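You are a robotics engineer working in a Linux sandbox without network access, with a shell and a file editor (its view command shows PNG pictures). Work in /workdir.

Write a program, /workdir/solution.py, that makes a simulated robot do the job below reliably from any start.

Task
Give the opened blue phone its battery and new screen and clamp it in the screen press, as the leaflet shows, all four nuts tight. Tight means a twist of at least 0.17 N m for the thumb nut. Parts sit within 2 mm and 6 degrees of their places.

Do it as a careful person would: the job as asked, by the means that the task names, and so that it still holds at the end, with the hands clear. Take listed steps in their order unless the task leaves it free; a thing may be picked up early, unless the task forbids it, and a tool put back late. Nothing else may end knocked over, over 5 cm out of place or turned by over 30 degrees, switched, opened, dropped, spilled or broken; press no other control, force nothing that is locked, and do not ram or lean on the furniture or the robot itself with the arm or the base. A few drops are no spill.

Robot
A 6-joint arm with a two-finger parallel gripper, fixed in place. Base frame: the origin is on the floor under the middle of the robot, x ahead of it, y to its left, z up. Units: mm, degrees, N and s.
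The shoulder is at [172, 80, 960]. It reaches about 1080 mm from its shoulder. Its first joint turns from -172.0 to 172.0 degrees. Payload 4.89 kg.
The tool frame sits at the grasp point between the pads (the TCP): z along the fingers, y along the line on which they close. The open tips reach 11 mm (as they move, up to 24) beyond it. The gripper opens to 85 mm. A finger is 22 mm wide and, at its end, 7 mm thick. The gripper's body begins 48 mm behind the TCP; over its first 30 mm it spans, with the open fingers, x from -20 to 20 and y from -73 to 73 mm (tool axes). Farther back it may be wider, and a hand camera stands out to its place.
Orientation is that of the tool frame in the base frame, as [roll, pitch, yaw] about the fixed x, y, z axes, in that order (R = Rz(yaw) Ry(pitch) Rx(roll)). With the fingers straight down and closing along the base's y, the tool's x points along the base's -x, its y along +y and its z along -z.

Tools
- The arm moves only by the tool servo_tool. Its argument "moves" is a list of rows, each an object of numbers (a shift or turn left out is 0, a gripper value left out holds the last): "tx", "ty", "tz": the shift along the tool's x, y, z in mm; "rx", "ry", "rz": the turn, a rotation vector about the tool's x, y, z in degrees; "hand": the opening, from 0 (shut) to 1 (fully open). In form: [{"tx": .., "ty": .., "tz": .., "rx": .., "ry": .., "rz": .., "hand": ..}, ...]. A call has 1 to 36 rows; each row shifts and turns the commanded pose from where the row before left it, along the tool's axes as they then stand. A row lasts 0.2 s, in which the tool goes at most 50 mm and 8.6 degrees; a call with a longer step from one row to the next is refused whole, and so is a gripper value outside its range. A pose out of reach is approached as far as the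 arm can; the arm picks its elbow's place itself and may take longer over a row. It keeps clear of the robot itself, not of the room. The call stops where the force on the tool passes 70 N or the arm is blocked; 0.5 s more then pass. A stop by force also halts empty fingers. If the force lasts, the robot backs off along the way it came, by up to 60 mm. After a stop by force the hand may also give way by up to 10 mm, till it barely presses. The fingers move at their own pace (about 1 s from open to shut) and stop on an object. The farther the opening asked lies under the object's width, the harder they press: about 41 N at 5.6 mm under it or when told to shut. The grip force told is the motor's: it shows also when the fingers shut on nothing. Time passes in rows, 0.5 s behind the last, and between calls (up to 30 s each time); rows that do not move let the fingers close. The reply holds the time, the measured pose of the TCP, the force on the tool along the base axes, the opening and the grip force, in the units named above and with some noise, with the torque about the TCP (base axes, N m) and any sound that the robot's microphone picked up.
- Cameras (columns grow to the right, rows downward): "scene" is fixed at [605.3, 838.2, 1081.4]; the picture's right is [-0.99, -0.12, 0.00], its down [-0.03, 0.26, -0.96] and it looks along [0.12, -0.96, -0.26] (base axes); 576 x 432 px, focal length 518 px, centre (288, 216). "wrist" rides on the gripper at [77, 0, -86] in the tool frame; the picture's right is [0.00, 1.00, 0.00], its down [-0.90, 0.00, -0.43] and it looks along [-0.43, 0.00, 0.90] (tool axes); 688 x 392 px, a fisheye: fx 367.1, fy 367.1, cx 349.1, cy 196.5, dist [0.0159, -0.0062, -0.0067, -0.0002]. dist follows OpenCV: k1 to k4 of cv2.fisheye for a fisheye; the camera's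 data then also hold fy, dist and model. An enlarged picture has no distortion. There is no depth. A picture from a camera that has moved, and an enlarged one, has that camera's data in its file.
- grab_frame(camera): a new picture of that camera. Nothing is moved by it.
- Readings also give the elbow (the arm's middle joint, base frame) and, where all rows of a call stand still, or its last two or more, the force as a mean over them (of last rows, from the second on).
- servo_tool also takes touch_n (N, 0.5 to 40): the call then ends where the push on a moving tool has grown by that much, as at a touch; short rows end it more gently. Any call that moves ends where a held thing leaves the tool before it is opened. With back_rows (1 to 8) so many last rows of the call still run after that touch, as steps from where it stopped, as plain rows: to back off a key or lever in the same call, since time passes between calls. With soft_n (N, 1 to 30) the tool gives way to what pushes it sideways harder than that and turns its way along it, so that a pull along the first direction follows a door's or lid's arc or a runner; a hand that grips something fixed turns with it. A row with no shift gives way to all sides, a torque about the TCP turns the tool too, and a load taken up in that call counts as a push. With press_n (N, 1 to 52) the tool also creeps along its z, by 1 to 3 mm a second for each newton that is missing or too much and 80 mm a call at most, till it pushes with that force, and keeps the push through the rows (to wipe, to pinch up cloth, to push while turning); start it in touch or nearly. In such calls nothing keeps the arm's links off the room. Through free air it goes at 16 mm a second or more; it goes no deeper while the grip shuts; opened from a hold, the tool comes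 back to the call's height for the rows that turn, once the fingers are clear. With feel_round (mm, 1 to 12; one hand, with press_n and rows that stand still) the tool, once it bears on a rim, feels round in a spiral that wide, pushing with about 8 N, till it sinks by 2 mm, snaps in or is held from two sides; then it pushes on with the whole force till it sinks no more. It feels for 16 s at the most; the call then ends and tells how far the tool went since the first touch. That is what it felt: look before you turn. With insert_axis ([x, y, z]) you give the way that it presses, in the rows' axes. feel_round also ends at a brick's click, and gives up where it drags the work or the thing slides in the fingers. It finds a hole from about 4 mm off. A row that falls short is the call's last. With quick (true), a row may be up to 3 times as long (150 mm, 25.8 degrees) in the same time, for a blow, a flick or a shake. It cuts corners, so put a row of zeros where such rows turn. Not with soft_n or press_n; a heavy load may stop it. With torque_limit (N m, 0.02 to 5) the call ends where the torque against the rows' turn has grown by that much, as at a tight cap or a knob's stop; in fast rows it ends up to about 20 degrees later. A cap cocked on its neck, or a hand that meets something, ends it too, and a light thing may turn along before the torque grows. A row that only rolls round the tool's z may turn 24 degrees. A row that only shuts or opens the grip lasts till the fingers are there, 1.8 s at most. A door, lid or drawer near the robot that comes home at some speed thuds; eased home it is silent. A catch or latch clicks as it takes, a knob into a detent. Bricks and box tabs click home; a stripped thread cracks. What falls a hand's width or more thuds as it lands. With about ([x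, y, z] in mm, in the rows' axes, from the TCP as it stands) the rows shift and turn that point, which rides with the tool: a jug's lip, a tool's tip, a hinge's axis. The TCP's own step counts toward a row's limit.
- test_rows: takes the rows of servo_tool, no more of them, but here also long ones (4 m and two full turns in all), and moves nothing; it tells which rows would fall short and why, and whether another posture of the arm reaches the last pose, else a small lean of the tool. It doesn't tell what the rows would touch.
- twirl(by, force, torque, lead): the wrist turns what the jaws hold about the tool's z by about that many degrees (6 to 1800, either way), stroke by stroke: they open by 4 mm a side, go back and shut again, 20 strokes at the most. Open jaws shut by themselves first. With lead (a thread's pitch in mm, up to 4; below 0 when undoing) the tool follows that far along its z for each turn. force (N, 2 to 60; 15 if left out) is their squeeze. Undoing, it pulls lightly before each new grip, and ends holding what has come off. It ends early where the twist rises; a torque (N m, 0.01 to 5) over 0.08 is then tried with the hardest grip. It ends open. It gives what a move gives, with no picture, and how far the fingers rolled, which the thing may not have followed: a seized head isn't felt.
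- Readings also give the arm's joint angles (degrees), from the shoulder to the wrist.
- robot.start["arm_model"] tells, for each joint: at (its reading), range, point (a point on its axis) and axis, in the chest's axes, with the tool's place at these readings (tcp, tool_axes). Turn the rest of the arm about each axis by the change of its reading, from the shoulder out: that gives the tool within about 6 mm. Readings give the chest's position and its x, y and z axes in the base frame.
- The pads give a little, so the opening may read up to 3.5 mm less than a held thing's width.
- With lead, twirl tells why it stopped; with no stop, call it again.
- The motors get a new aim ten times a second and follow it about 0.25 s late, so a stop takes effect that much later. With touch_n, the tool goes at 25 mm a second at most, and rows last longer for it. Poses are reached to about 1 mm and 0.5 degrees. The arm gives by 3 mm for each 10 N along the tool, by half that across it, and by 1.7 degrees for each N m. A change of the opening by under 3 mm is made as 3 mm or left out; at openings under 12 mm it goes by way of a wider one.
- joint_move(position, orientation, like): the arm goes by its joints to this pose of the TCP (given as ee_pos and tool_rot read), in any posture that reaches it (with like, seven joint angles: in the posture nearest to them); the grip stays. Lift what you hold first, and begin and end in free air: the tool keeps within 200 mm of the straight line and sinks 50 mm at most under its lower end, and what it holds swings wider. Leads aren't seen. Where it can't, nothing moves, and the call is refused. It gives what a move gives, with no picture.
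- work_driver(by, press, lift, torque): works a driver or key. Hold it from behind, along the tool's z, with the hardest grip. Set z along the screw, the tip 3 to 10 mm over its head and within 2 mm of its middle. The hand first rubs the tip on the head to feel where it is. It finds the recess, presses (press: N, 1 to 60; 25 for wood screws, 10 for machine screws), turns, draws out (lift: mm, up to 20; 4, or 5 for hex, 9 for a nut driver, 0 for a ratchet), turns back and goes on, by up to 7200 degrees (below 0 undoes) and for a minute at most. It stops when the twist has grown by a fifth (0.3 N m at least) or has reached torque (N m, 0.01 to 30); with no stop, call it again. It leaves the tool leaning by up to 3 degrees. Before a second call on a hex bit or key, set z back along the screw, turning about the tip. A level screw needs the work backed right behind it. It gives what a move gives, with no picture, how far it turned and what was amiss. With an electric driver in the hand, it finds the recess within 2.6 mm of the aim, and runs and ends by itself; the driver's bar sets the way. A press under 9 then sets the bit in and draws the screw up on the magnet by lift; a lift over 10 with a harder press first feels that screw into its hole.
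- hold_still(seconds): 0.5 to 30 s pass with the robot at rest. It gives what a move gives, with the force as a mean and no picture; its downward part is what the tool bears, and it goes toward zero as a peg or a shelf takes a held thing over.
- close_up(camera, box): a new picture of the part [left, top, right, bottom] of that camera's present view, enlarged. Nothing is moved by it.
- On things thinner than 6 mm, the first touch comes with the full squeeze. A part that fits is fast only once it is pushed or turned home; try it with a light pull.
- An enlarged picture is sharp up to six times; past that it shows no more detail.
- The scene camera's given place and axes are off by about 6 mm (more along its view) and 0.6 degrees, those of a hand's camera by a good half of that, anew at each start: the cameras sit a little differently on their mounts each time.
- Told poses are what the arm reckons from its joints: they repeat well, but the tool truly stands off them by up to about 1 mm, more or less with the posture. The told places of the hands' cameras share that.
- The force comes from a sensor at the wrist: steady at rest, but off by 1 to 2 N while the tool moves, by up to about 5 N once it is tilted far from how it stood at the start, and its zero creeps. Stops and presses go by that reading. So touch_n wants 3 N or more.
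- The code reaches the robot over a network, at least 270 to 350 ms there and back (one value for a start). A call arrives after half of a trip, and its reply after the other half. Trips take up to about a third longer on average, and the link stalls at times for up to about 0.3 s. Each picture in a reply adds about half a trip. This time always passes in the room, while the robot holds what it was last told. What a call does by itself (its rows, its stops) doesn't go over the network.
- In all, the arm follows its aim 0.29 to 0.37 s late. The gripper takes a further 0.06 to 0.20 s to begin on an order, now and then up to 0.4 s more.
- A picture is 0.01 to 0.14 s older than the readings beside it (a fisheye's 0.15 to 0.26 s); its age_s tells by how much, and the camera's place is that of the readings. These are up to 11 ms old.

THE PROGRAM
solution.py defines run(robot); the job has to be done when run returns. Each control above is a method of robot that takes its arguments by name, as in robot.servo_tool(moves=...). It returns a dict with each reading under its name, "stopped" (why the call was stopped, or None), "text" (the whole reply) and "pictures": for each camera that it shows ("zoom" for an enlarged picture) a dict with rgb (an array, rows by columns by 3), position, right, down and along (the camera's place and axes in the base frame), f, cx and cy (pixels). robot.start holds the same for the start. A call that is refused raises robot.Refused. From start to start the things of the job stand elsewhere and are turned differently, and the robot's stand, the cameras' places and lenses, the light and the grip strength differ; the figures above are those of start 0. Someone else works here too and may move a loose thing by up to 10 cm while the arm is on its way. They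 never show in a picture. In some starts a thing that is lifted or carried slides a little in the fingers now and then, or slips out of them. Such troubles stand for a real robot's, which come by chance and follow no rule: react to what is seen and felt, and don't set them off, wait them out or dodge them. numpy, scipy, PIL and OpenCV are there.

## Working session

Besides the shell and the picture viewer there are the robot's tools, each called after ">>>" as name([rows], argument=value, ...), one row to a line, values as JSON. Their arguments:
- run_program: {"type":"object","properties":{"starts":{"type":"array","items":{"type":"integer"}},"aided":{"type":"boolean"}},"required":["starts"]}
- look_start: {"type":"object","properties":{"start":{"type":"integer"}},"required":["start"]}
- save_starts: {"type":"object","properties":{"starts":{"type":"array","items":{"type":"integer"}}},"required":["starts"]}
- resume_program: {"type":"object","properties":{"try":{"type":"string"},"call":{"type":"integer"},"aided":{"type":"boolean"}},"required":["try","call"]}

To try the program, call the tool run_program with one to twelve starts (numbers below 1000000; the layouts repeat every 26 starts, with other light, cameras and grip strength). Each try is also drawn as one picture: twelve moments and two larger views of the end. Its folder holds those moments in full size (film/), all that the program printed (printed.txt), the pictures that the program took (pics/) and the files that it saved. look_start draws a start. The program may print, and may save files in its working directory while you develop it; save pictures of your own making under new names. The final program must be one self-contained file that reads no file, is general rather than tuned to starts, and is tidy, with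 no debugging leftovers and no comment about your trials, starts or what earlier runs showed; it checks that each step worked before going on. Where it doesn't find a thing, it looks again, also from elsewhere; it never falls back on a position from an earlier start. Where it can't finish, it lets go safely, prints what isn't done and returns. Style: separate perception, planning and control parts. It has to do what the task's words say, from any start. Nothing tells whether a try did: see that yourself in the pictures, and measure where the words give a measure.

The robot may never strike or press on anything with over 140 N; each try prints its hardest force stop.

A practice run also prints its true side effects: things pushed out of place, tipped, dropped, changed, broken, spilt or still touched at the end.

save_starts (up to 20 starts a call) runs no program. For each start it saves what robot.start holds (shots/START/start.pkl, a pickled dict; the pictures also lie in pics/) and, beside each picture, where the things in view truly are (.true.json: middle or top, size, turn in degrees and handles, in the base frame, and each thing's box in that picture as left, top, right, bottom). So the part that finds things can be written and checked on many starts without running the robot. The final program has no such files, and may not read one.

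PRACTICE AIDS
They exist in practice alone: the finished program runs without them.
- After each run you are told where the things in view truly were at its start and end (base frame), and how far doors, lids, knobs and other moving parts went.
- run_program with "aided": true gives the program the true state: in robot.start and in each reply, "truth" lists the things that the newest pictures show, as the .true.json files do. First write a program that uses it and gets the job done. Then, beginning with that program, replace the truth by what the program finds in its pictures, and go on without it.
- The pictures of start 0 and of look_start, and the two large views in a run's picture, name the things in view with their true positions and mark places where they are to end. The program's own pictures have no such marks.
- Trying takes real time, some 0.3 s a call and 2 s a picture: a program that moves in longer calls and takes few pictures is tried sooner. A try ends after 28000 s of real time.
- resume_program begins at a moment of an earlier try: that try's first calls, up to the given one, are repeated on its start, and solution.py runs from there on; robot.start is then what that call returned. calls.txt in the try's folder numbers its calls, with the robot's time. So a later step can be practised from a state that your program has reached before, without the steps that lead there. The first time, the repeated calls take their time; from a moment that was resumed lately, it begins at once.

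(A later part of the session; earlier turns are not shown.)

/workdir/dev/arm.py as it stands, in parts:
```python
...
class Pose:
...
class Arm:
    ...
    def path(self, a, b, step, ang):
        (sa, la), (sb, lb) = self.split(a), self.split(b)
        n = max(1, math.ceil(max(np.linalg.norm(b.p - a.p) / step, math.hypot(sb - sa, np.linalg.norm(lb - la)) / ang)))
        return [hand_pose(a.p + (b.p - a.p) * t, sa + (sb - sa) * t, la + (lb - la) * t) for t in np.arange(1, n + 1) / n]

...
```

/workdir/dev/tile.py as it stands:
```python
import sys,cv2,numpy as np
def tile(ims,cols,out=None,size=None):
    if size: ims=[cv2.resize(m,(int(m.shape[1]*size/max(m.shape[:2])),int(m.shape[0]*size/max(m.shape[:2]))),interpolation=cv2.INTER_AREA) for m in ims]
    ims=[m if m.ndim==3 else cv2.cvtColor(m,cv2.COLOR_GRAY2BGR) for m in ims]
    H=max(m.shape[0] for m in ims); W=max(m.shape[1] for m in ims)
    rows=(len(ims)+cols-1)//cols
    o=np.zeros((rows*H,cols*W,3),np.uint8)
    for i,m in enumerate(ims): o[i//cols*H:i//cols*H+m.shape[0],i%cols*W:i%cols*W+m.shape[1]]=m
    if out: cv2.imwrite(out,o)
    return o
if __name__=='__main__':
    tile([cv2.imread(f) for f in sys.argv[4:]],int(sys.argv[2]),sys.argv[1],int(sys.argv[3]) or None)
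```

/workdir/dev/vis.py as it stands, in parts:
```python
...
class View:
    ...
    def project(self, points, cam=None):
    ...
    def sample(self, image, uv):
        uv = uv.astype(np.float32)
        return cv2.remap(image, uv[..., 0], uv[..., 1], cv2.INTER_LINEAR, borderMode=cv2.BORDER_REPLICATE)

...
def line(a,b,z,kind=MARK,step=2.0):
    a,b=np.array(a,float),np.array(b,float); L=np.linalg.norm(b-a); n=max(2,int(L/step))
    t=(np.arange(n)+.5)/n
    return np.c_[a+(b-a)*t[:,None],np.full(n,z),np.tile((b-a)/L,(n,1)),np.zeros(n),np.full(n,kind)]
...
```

View /workdir/start0/pics/000_scene.png

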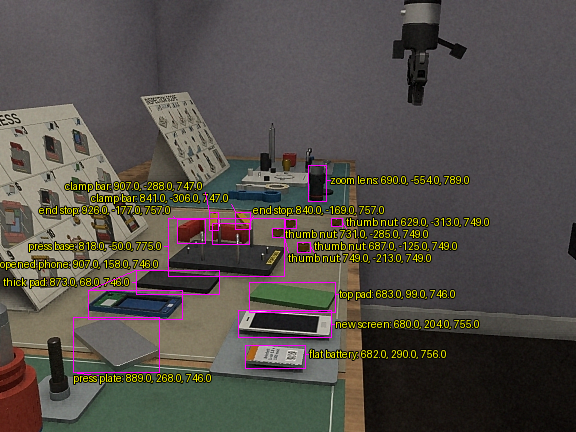

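View /workdir/start0/pics/000_wrist.png

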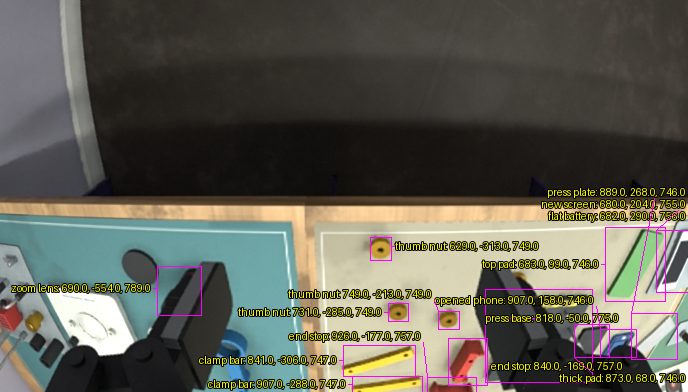

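```bash
cd /workdir; ls shots/0 shots/0/pics; python -c "
import json
t=json.load(open('shots/0/pics/000_scene.true.json'))
print(type(t)); 
x=t if isinstance(t,list) else t
print(json.dumps(x)[:1800])
"; cat dev/geo.py; cat dev/meas.py | head -50
```

```text
shots/0:
pics
start.pkl

shots/0/pics:
000_scene.json
000_scene.png
000_scene.true.json
000_wrist.json
000_wrist.png
000_wrist.true.json
<class 'dict'>
{"time_s": 0.0, "things": [{"name": "press base", "centre": [818.0, -50.0, 775.0], "size": [124.0, 184.0, 67.0], "yaw": -95.0, "tilt": 0, "foot_top_z": [742.0, 809.0], "box": [168, 218, 284, 276]}, {"name": "end stop", "centre": [840.0, -169.0, 757.0], "size": [70.0, 25.0, 30.0], "yaw": 169.0, "tilt": 0, "foot_top_z": [742.0, 772.0], "box": [212, 223, 249, 244]}, {"name": "end stop", "centre": [926.0, -177.0, 757.0], "size": [70.0, 25.0, 30.0], "yaw": -101.0, "tilt": 0, "foot_top_z": [742.0, 772.0], "box": [177, 219, 205, 243]}, {"name": "thick pad", "centre": [873.0, 68.0, 746.0], "size": [58.0, 122.0, 8.0], "yaw": 86.0, "tilt": 0, "foot_top_z": [742.0, 750.0], "box": [136, 270, 219, 294]}, {"name": "top pad", "centre": [683.0, 99.0, 746.0], "size": [58.0, 122.0, 8.0], "yaw": -101.0, "tilt": 0, "foot_top_z": [742.0, 750.0], "box": [249, 282, 335, 312]}, {"name": "opened phone", "centre": [907.0, 158.0, 746.0], "size": [58.0, 122.0, 8.0], "yaw": -94.0, "tilt": 0, "foot_top_z": [742.0, 750.0], "box": [88, 290, 182, 319]}, {"name": "flat battery", "centre": [682.0, 290.0, 756.0], "size": [36.0, 66.0, 4.0], "yaw": -91.0, "tilt": 0, "foot_top_z": [754.0, 758.0], "box": [245, 345, 305, 368]}, {"name": "new screen", "centre": [680.0, 204.0, 755.0], "size": [54.0, 118.0, 3.0], "yaw": -91.0, "tilt": 0, "foot_top_z": [754.0, 757.0], "box": [238, 310, 331, 337]}, {"name": "press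 plate", "centre": [889.0, 268.0, 746.0], "size": [58.0, 122.0, 8.0], "yaw": -129.0, "tilt": 0, "foot_top_z": [742.0, 750.0], "box": [73, 317, 159, 372]}, {"name": "clamp bar", "centre": [841.0, -306.0, 747.0], "size": [112.0, 16.0, 10.0], "yaw": -65.0, "tilt": 0, "foot_top_z": [742.0, 752.0], "box": [235, 212, 250, 229]}, {"name": "clamp bar", "centre": [907.0, -288.0, 747.0], "size": [112.0, 16.0, 10.0],
import sys; sys.path.insert(0,'/workdir/dev')
from vis import *
from tile import tile
import pickle,glob
np.set_printoptions(suppress=True,linewidth=200)
D=pickle.load(open('runs/011_start4/geo.pkl','rb'))
E=np.vstack([walled(rect(62,92,0,corner=8),14),rect(35.2,5.1,0,(0,-85.1))])
C=D['cal']; V=[View(p) for p in C]
M=[Pose(*p['tool']).inv()@v.told for p,v in zip(C,V)]
mount=Pose(np.mean([m.p for m in M],0),Rotation.from_matrix([m.R for m in M]).mean().as_matrix())
def mk(p,mode,fix=None):
    v=View(p); v.tool=Pose(p['tool'][0],v.told.R@mount.R.T)
    if mode==1: v.told=v.tool@mount
    v.cam=v.told@(fix or Pose()); return v
for mode in (0,1):
    V=[mk(p,mode) for p in C]
    B,q,fix=bundle(V,E,Pose.flat(656,-58,756,80),[5,5,5,0,0,5],[4,4,6,.5,.5,.5],reaches=(25,18,12,8,5,3,3))
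    R=np.array([(B.inv()@bundle([v],E,B,[5,5,0,0,0,5])[0]).p[:2] for v in V]); m=mount@fix
    print(mode,B,round(q,3),R.std(0).round(3),m.p.round(2),turn_of(m.R).round(2))
def seg(name,V,P,e,reach=(5,3,2,2)):
    e=e.copy(); c=e[:,:3].mean(0); e[:,:3]-=c
    sig=[1,1,1.5,0,0,0]
    if np.ptp(e[:,0])<.01: sig[1]=0
    if np.ptp(e[:,1])<.01: sig[0]=0
    p,q,_=bundle(V,e,P@Pose(c),sig,reaches=reach); print('  ',name,(P.inv()@p).p.round(2),round(q,2))
def box(name,V,P,x0,x1,y0,y1,z,k=1.5):
    seg(name+' x0',V,P,line((x0,y0+k),(x0,y1-k),z)); seg(name+' x1',V,P,line((x1,y0+k),(x1,y1-k),z))
    seg(name+' y0',V,P,line((x0+k,y0),(x1-k,y0),z)); seg(name+' y1',V,P,line((x0+k,y1),(x1-k,y1),z))
def part(n,e,dyaw=0,dx=(0,)):
    t,ps=D['parts'][n]; V=[mk(p,1,fix) for p in ps]
    P=Pose.flat(*t['centre'][:2],t['foot_top_z'][1],t['yaw']+dyaw)
    P,q,_=max([bundle(V,e,sweep(V[0],e,P@Pose((d,0,0)),3,2),[3,3,3,0,0,3]) for d in dx],key=lambda t:t[1]); print(n,P,round(q,2)); return V,P
if __name__=='__main__':
  for c in [(45,32),(-45,32),(45,-32),(-45,-32)]: seg('stud',V,B,ring(2.1,53,c))
  for c in [(18,69.6),(-18,69.6),(18,-69.6),(-18,-69.6)]: seg('pin',V,B,ring(2,12,c))
  box('label',V,B,-35.2,35.2,-90.2,-80,0)
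  V,P=part('opened phone',walled(rect(29,61,0,corner=8),8))
  box('pcb',V,P,-24,24,27,55,-1.5); box('chip',V,P,-20,0,29.5,45,-1.5); box('low',V,P,-22,22,-56.5,-47.5,-1.5); box('port',V,P,-4.5,4.5,-56.5,-50,-1.5,1)
  box('floor',V,P,-18.4,18.4,-43.4,23.4,-6); box('bay',V,P,-19.2,19.2,-44,24,-1.5); box('rim',V,P,-27.2,27.2,-59.2,59.2,-1.2,6); box('out',V,P,-29,29,-61,61,0,6)
  V,P=part('new screen',walled(rect(27,59,0,corner=5),2.5)); box('disp',V,P,-23.7,23.7,-43,45,0); box('slit',V,P,-6,6,50.6,52.4,0,.5); box('home',V,P,-7,7,-53.3,-47.7,0,1)
  V,P=part('flat battery',walled(rect(18,33,0,corner=3),4)); box('orange',V,P,-17,17,23.3,32.3,0); box('code',V,P,-12,12,-24.2,-12.6,0);  box('out',V,P,-18,18,-33,33,0)
  V,P=part('end stop',np.vstack([ring(3.6,0,(0,18)),ring(3.6,0,(0,-18))]),-90,(-4.5,4.5)); box('body',V,P,-8,8,-35,35,0); seg('f',V,P,line((8,-25),(8,25),-3)); seg('ear',V,P,line((17.2,32),(17.2,34.5),0)); seg('ear',V,P,line((9,29.6),(16,29.6),-30));seg('ear',V,P,line((9,-29.6),(16,-29.6),-30)); seg('ear',V,P,line((9,31.5),(16,31.5),0))
  V,P=part('clamp bar',walled(rect(8,56,0,corner=1),10),90); seg('hole',V,P,ring(3.6,0,(0,45))); seg('hole',V,P,ring(3.6,0,(0,-45)))
  for r in(3.2,3.4,3.6,3.8,4): print(r,bundle(V,np.vstack([ring(r,0,(0,45)),ring(r,0,(0,-45))]),P,[1,1,1,0,0,0])[1])
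  V,P=part('thumb nut',walled(ring(12,0),14))
  for r in(2.8,3,3.2,3.4,3.6,3.8,4,11.4,11.6,11.8,12,12.2): print(r,bundle(V,ring(r,0),P,[.3,.3,.3,0,0,0])[:2])
  for n in('press plate','top pad','thick pad'): V,P=part(n,walled(rect(29,61,0,corner=8),8))
  tile([p['rgb'][:,:,::-1] for p in D['fingers'][::2]],2,'/tmp/a.png'); tile([p['rgb'][:,:,::-1] for p in D['fingers'][1::2]],4,'/tmp/b.png',460)
import sys; sys.path.insert(0,'/workdir/dev')
from vis import *
from tile import tile
import pickle,glob
from scipy.optimize import least_squares
B,fix=pickle.load(open('/tmp/fix0.pkl','rb'))
C=pickle.load(open('runs/008_start0/cal.pkl','rb'))
M=np.array([np.r_[(m:=Pose(*p['tool']).inv()@View(p).told).p,turn_of(m.R)] for p in C]); print(M.mean(0).round(2),M.std(0).round(2))
V=[View(p,fix) for p in C]
def grid(im,hx,hy,res,c=(0,0),step=5):
    im=np.ascontiguousarray(im[:,:,::-1]); 
    for x in np.arange(-200,200,step):
        u=int(round((x-c[0]+hx)/res))
        if 0<=u<im.shape[1]: cv2.line(im,(u,0),(u,6),(0,255,255)); cv2.putText(im,str(x),(u-8,18),0,.35,(0,255,255))
        u=int(round((hy-(x-c[1]))/res))
        if 0<=u<im.shape[0]: cv2.line(im,(0,u),(6,u),(0,255,255)); cv2.putText(im,str(x),(8,u+4),0,.35,(0,255,255))
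    return im
# label edges
def prof(v,pose,a,b,z,w=2):
    a,b=np.array(a,float),np.array(b,float); L=np.linalg.norm(b-a); d=(b-a)/L; n=np.array([-d[1],d[0]])
    s=np.arange(0,L,.05); k=np.linspace(-w,w,9)
    P=a+s[:,None,None]*d+k[None,:,None]*n
    I=v.sample(v.log,v.project(pose(np.dstack([P,np.full(P.shape[:2],z)])))).mean(1)
    g=np.linalg.norm(I[6:]-I[:-6],axis=1); s=s[3:-3]
    from scipy.signal import find_peaks
    pk,_=find_peaks(g,height=.05,prominence=.03,distance=6)
    ax=int(abs(d[1])>.5)
    return [(round(float((a+s[i]*d)[ax]),2),round(float(g[i]),2)) for i in pk]
if __name__=='__main__':
  for i in (0,1,4,11):
    print(prof(V[i],B,(33,-100),(33,-70),0,1),prof(V[i],B,(-45,-85),(-31,-85),0),prof(V[i],B,(31,-85),(45,-85),0))
  # pins and studs: find by bright-tip match in several views
  def sharp(c,z,r): 
    e=ring(r,0)
    p,q,_=bundle(V,e,B@Pose((*c,z)),[2,2,3,0,0,0],reaches=(4,3,2,2)); return (B.inv()@p).p.round(2),round(q,2)
  for c in [(18,70),(-18,70),(18,-70),(-18,-70)]:
    print(max([sharp(c,z,2) for z in (8,9,10,11,12,13,14)],key=lambda t:t[1]))
  for c in [(47,38),(-47,38),(47,-38),(-47,-38)]:
    print(max([sharp(c,z,2) for z in (51,52,53,54,55,56)],key=lambda t:t[1]))
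  tile([grid(ortho(V[9],B,70,100,.25,0),70,100,.25,step=10),grid(ortho(V[9],B,70,100,.25,53),70,100,.25,step=10),grid(ortho(V[11],B,70,100,.25,53),70,100,.25,step=10)],3,'/tmp/a.png')
```

```bash
cd /workdir; cat solution.py | sed -n 150,260p; ls runs/011_start4; cat runs/011_start4/calls.txt | head -20
```

```text
def zoom(a,pts):
    c=dict(WRIST); R=a.pose.R
    c['position']=a.pose([77,0,-86]); c['right']=R@[0,1,0]; c['down']=R@[-.9029,0,-.43]; c['along']=R@[-.43,0,.9029]
    uv=proj(c,pts); lo=uv.min(0); hi=uv.max(0)
    box=[int(max(0,lo[0])),int(max(0,lo[1])),int(min(688,hi[0])),int(min(392,hi[1]))]
    rep=a.robot.close_up(camera='wrist',box=box)
    p=rep['pictures']['zoom']; p['tool']=(a.pose.p,a.pose.R); p['width']=a.reply['grip_width']; p['truth']=rep.get('truth'); p['box']=box
    return p
import pickle
def run(robot):
    a=Arm(robot); O=a.kin.origin
    T=robot.start['truth']
    def th(n,i=0):
        t=[t for t in T if t['name']==n][i]; return t,Pose.flat(*t['centre'][:2],t['foot_top_z'][1],t['yaw'])
    t,B=th('press base'); B.p[2]=755
    D=dict(cal=[],parts={},fingers=[])
    pts=B([[x,y,0] for x in(-66,66) for y in(-96,96)])
    for s,h,dx,dy,lean in [(0,150,0,0,0),(0,150,0,-110,0),(0,150,0,110,0),(100,150,0,0,0),(-100,150,0,0,0),(155,150,0,0,0),(0,120,30,0,18),(0,150,-60,0,-20),(0,230,0,0,0)]:
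        a.go(hand_pose(B.p+[dx,dy,h],-12+s,(0,-lean,0)),rest=2)
        D['cal'].append(zoom(a,pts))
    for n,i in [('opened phone',0),('new screen',0),('flat battery',0),('end stop',1),('clamp bar',0),('thumb nut',2),('press plate',0),('top pad',0),('thick pad',0)]:
        t,P=th(n,i); sx,sy,sz=t['size']; D['parts'][n]=(t,[])
        for s in (0,90,-90,150):
            g=hand_pose(P.p+UP*110,s-10); g=g.moved(g.R[:,0]*(25 if s else 0))
            a.go(g,rest=2)
            D['parts'][n][1].append(zoom(a,P([[x*(sx/2+8),y*(sy/2+8),z] for x in(-1,1) for y in(-1,1) for z in(0,-sz)])))
    a.go(hand_pose([560,-60,1000],0)); a.go(hand_pose([740,130,830],0))
    for w in (85,58,36,16):
        a.run([a.aim],hand=w/85); a.take(robot.hold_still(seconds=1))
        p=robot.grab_frame(camera='wrist')['pictures']['wrist']; p['tool']=(a.pose.p,a.pose.R); p['width']=a.reply['grip_width']; D['fingers'].append(p)
        D['fingers'].append(zoom(a,a.pose([[x,y*(w/2+20),z] for x in(-12,12) for y in(-1,1) for z in(-20,26)])))
    pickle.dump(D,open('geo.pkl','wb'))
    a.run([a.aim],hand=0)
    def touch(name,P,spin):
        a.go(hand_pose([*a.aim.p[:2],880],a.split(a.aim)[0])); a.go(hand_pose([*P[:2],880],spin)); a.go(hand_pose(P+UP*32,spin),rest=1)
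        a.go(hand_pose(P+UP*14,spin),step=1.5,touch_n=3); a.take(robot.hold_still(seconds=.5)); print(name,round(a.pose.p[2]-23.7,2),a.reply['contact_force'],a.reply['grip_width'])
    touch('mat',np.array([740,130,742]),0)
    touch('base',B.p,0)
    t,P=th('opened phone'); touch('deck',P([0,42,0]),t['yaw']-90); touch('bay',P([0,-10,-4]),t['yaw']-90); touch('rim',P([29,0,0]),t['yaw']-90)
    t,P=th('new screen'); touch('screen',P.p,t['yaw']+90)
    t,P=th('flat battery'); touch('batt',P.p,t['yaw']+90); touch('board',P([-34,0,-8]),t['yaw']+90)
    a.go(a.aim.raised(100))
calls.txt
film
film.png
geo.pkl
pics
printed.txt
solution.py
1 3.1 s servo_tool
2 3.5 s close_up
3 5.5 s servo_tool
4 5.8 s close_up
5 8.4 s servo_tool
6 8.8 s close_up
7 12.8 s servo_tool
8 13.1 s close_up
9 19.8 s servo_tool
10 20.1 s close_up
11 27.9 s servo_tool
12 28.2 s close_up
13 33.7 s servo_tool
14 34.0 s close_up
15 36.5 s servo_tool
16 36.8 s close_up
17 38.8 s servo_tool
18 39.1 s close_up
19 42.2 s servo_tool
20 42.5 s close_up
```

```bash
cd /workdir; cat > dev/layouts.py <<'E'
import sys; sys.path.insert(0,'/workdir/dev')
from tile import tile
import json,cv2,numpy as np,math
col={'press base':(60,60,60),'end stop':(0,0,220),'thick pad':(0,0,0),'top pad':(0,160,0),'opened phone':(220,80,0),'flat battery':(0,140,255),'new screen':(200,0,200),'press plate':(150,150,150),'clamp bar':(0,200,220),'thumb nut':(0,110,160)}
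ims=[]
for s in range(26):
    T={}
    for c in('scene','wrist'):
        for t in json.load(open(f'shots/{s}/pics/000_{c}.true.json'))['things']: T[(t['name'],tuple(t['centre']))]=t
    B=[t for t in T.values() if t['name']=='press base'][0]
    az=math.atan2(B['centre'][1],B['centre'][0]-60) if s==7 else 0
    im=np.full((330,520,3),255,np.uint8)
    def px(p):
        x,y=p[0]-60,p[1]; x,y=x*math.cos(az)+y*math.sin(az),-x*math.sin(az)+y*math.cos(az)
        return (int(260-y*.5),int(330-(x-450)*.5))
    cv2.circle(im,px((60,0)),int(925*.5),(180,180,180),1)
    for t in T.values():
        a=math.radians(t['yaw']); R=np.array([[math.cos(a),-math.sin(a)],[math.sin(a),math.cos(a)]])
        P=np.array([px(R@(np.array(k)*t['size'][:2]/2)+t['centre'][:2]) for k in[(1,1),(1,-1),(-1,-1),(-1,1)]])
        cv2.polylines(im,[P],True,col.get(t['name'],(255,200,150)),2 if t['name'] in col else 1)
        if t['name']=='press base': cv2.circle(im,px(R@[0,-85]+t['centre'][:2]),5,(0,220,255),-1)
    cv2.putText(im,str(s),(5,20),0,.7,(0,0,0),2); cv2.rectangle(im,(0,0),(519,329),(0,0,0))
    ims.append(im)
tile(ims[:12],3,'/tmp/a.png'); tile(ims[12:],4,'/tmp/b.png')
E
python dev/layouts.py
```

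```text
(no output)
```

View /tmp/a.png

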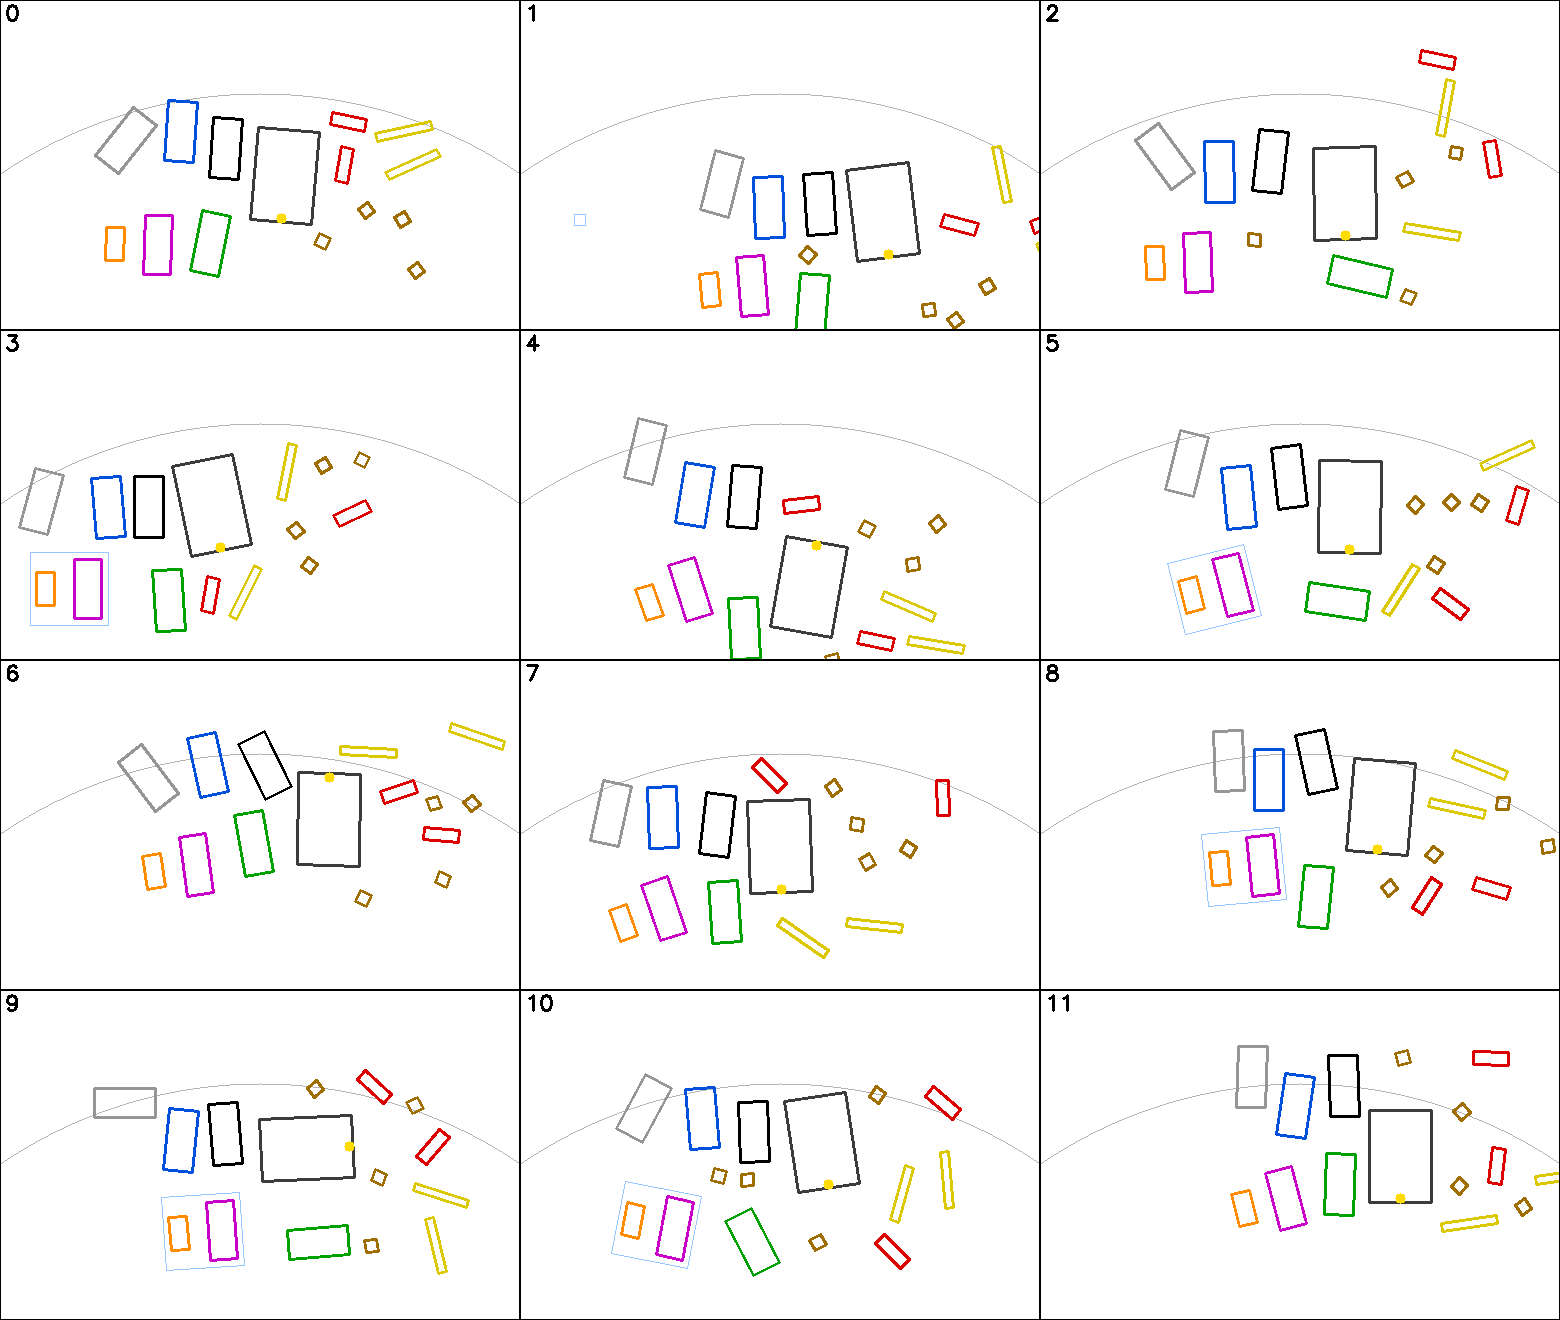

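View /tmp/b.png

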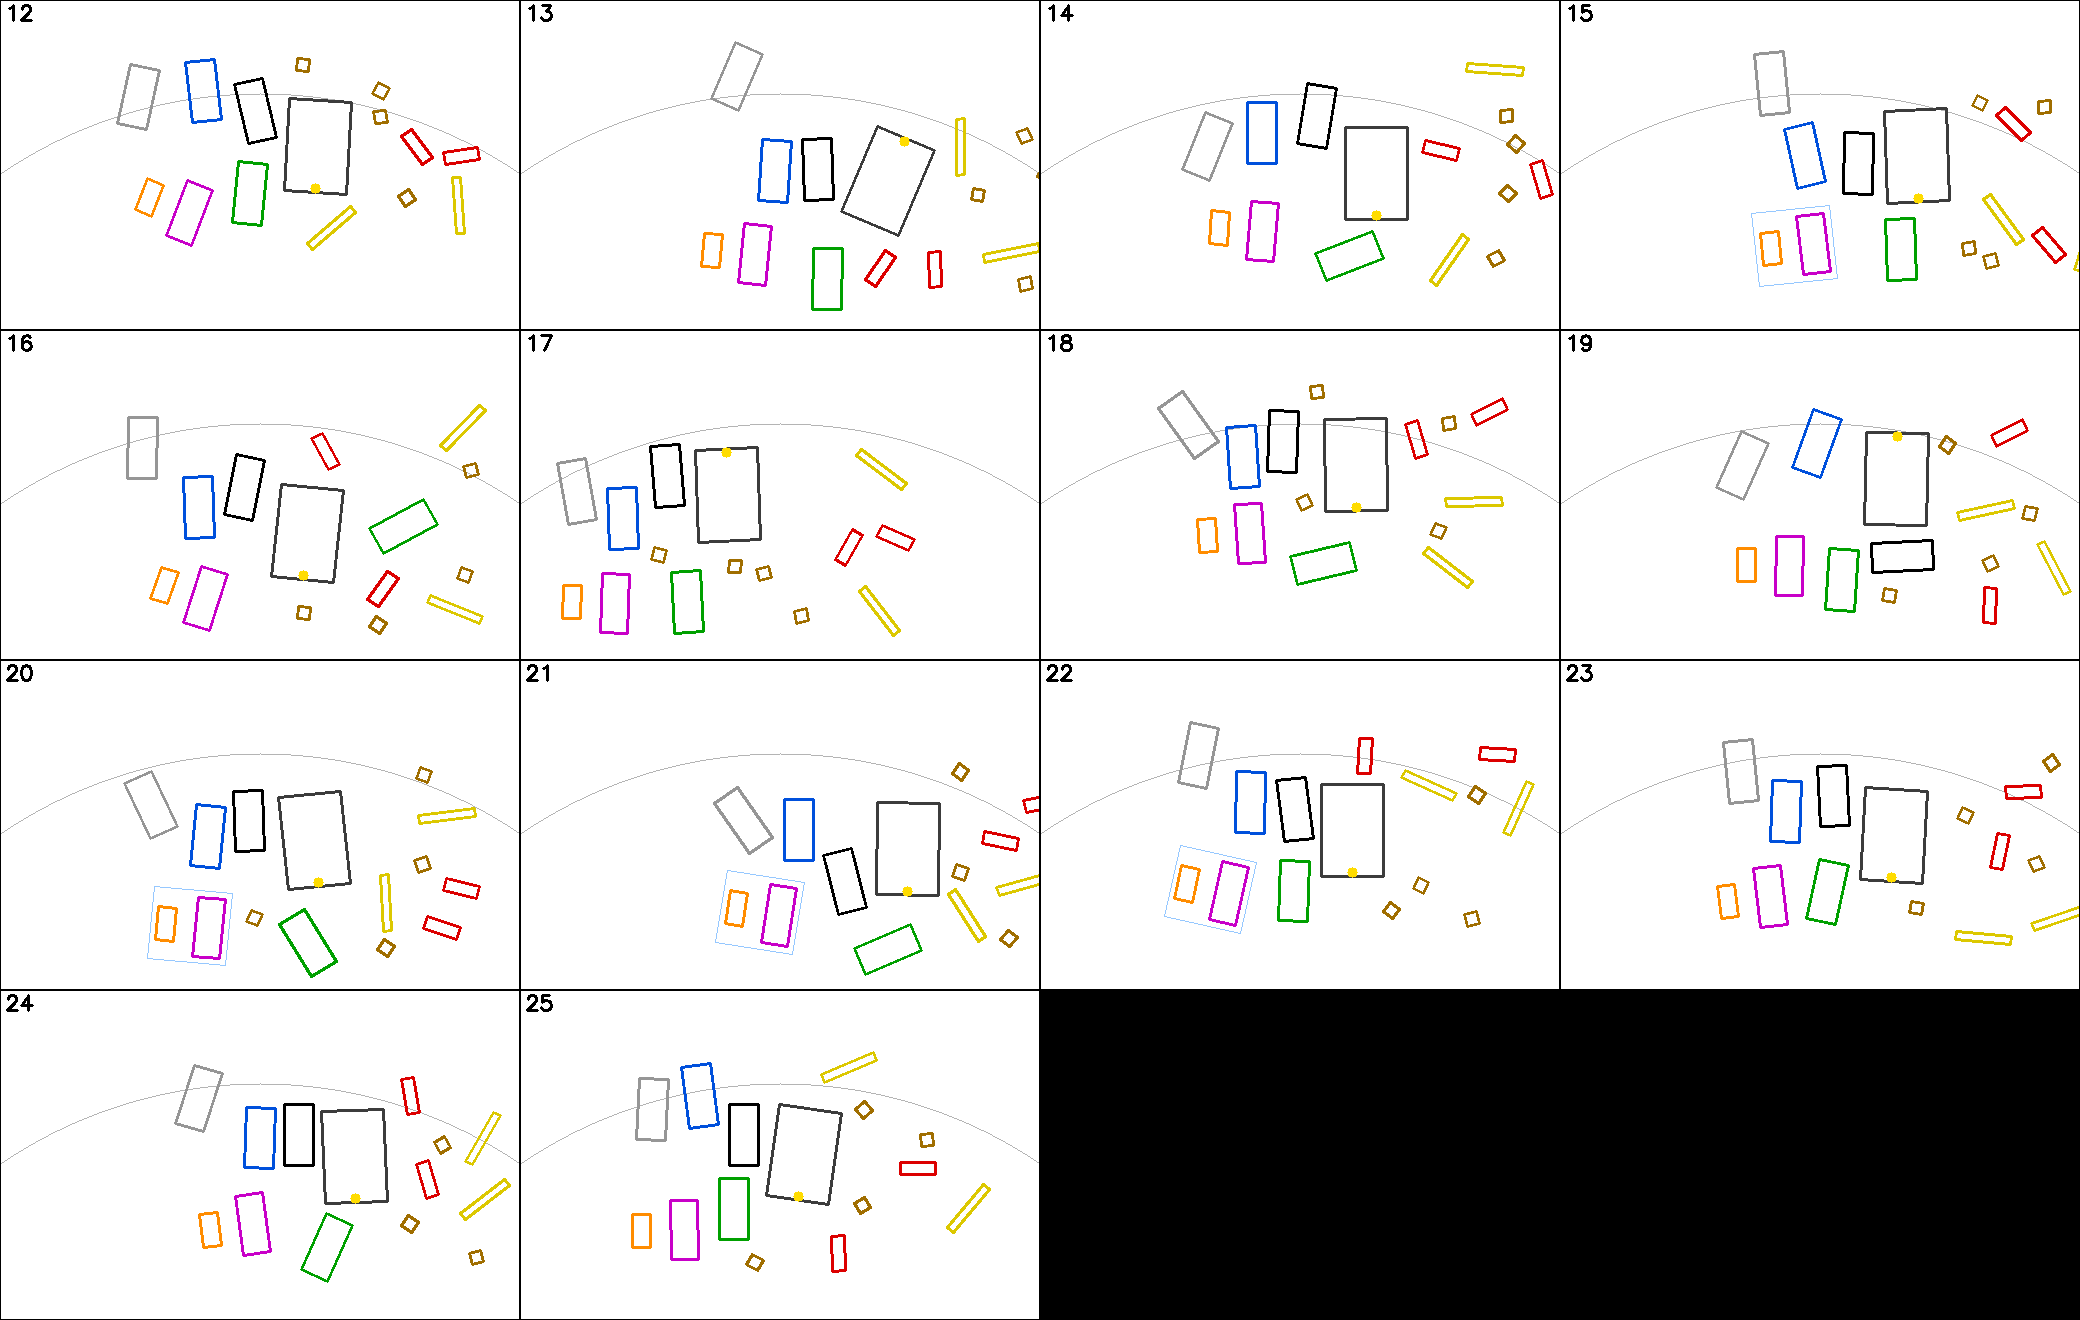

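```bash
cd /workdir; cat > solution.py <<'E'
import pickle
def run(robot):
    z=[]
    z.append(robot.close_up(camera='scene',box=[360,0,490,115])['pictures']['zoom'])
    r=robot.servo_tool(moves=[dict(ty=40,tz=8) for _ in range(12)]+[{}])
    def shot(r):
        import numpy as np
        c=robot.start['pictures']['scene']; d=np.array(r['ee_pos'])+[0,0,110]-c['position']
        u=c['cx']+c['f']*(d@c['right'])/(d@c['along']); v=c['cy']+c['f']*(d@c['down'])/(d@c['along'])
        p=robot.close_up(camera='scene',box=[int(u-115),max(0,int(v-115)),int(min(576,u+115)),int(v+115)])['pictures']['zoom']; p['pos']=r['ee_pos']; p['rot']=r['tool_rot']; p['w']=r['grip_width']; z.append(p)
    shot(r)
    r=robot.servo_tool(moves=[dict(rz=15) for _ in range(6)]+[{}]); shot(r)
    r=robot.servo_tool(moves=[dict(hand=.3)]); shot(r)
    r=robot.servo_tool(moves=[dict(hand=.76)]); shot(r); print(r['text']); print([k for k in r])
    pickle.dump(z,open('z.pkl','wb'))
E
```

```text
(no output)
```

>>> run_program(starts=[0])

```text
start 0: the program ran to its end; ended at 13 s after 9 calls; force stops 0; side effects: none; picture: runs/012_start0/film.png
truly, at the start (base frame, mm): press base middle [818.0, -50.0, 775.0], turned -95.0 degrees; end stop middle [840.0, -169.0, 757.0], turned 169.0 degrees; end stop middle [926.0, -177.0, 757.0], turned -101.0 degrees; thick pad middle [873.0, 68.0, 746.0], turned 86.0 degrees; top pad middle [683.0, 99.0, 746.0], turned -101.0 degrees; opened phone middle [907.0, 158.0, 746.0], turned -94.0 degrees; flat battery middle [682.0, 290.0, 756.0], turned -91.0 degrees; new screen middle [680.0, 204.0, 755.0], turned -91.0 degrees; press plate middle [889.0, 268.0, 746.0], turned -129.0 degrees; clamp bar middle [841.0,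 -306.0, 747.0], turned -65.0 degrees; clamp bar middle [907.0, -288.0, 747.0], turned 103.0 degrees; thumb nut middle [629.0, -313.0, 749.0], turned 128.0 degrees; thumb nut middle [731.0, -285.0, 749.0], turned 32.0 degrees; thumb nut middle [687.0, -125.0, 749.0], turned 155.0 degrees; thumb nut middle [749.0, -213.0, 749.0], turned -145.0 degrees; zoom lens middle [690.0, -554.0, 789.0], turned -90.0 degrees
truly, at the end (base frame, mm): press base middle [818.0, -50.0, 775.0], turned -95.0 degrees; end stop middle [840.0, -169.0, 757.0], turned 169.0 degrees; end stop middle [926.0, -177.0, 757.0], turned -101.0 degrees; thick pad middle [873.0, 68.0, 746.0], turned 86.0 degrees; top pad middle [683.0, 99.0, 746.0], turned -101.0 degrees; opened phone middle [907.0, 158.0, 746.0], turned -94.0 degrees; flat battery middle [682.0, 290.0, 756.0], turned -91.0 degrees; new screen middle [680.0, 204.0, 755.0], turned -91.0 degrees; press plate middle [889.0, 268.0, 746.0], turned -129.0 degrees; clamp bar middle [841.0, -306.0, 747.0], turned -65.0 degrees; clamp bar middle [907.0, -288.0, 747.0], turned 103.0 degrees; thumb nut middle [629.0, -313.0, 749.0], turned 128.0 degrees; thumb nut middle [731.0, -285.0, 749.0], turned 32.0 degrees; thumb nut middle [687.0, -125.0, 749.0], turned 155.0 degrees; thumb nut middle [749.0, -213.0, 749.0], turned -145.0 degrees; parts board middle [681.0, 242.0, 748.0], turned -91.0 degrees
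clock: 11.9
ee_pos: [470.3, 133.9, 929.0]
tool_rot: [-179.9, 0.0, 89.9]
contact_force: [-0.1, 0.0, 0.2]
mean force: [-0.18, -0.18, 0.2]
ft_torque: [-0.04, -0.03, 0.03]
grip_width: 64.2
gripper_force: 0.1
joint angles: [0.0, -2.5, 0.0, 125.4, 122.9, 90.0, 90.1]
elbow: [42.0, 7.0, 1384.9]
joints allow a turn about the tool's z of: [80.0, -260.0]
chest position: [-0.0, -0.1, 960.2]
chest axes: [[1.0, 0.0, 0.0], [0.0, 1.0, 0.0], [0.0, 0.0, 1.0]]
['stopped', 'text', 'clock', 'ee_pos', 'tool_rot', 'contact_force', 'mean force', 'ft_torque', 'grip_width', 'gripper_force', 'joint angles', 'elbow', "joints allow a turn about the tool's z of", 'chest position', 'chest axes', 'pictures']
```

```bash
cd /workdir; cat > /tmp/t.py <<'E'
import sys; sys.path.insert(0,'dev')
from vis import *
from tile import tile
import pickle
Z=pickle.load(open('runs/012_start0/z.pkl','rb'))
ims=[]
for p in Z[1:]:
    v=View(p); T=Pose(p['pos'],Rotation.from_euler('xyz',p['rot'],degrees=True).as_matrix())
    a=T.R[:,0] if abs(T.R[0,0])>.5 else T.R[:,1]
    res=.4; xs=np.arange(-130,130,res); zs=np.arange(-260,40,res); X,Zz=np.meshgrid(xs,zs)
    im=v.sample(v.rgb,v.project(T.p+X[...,None]*a+Zz[...,None]*T.R[:,2]))[:,:,::-1]
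    im=np.ascontiguousarray((255*(im/255.)**.55).astype(np.uint8))
    for x in range(-120,130,20): cv2.line(im,(int((x+130)/res),0),(int((x+130)/res),750),(0,200,200),1) if x%40==0 else None; cv2.putText(im,str(x),(int((x+130)/res),740),0,.35,(0,255,255))
    for z in range(-240,40,20): cv2.line(im,(0,int((z+260)/res)),(650,int((z+260)/res)),(0,200,200),1) if z%40==0 else None; cv2.putText(im,str(z),(0,int((z+260)/res)),0,.35,(0,255,255))
    ims.append(im)
tile([ims[0],ims[2],ims[3]],3,'/tmp/a.png')
E
python /tmp/t.py
```

```text
(no output)
```

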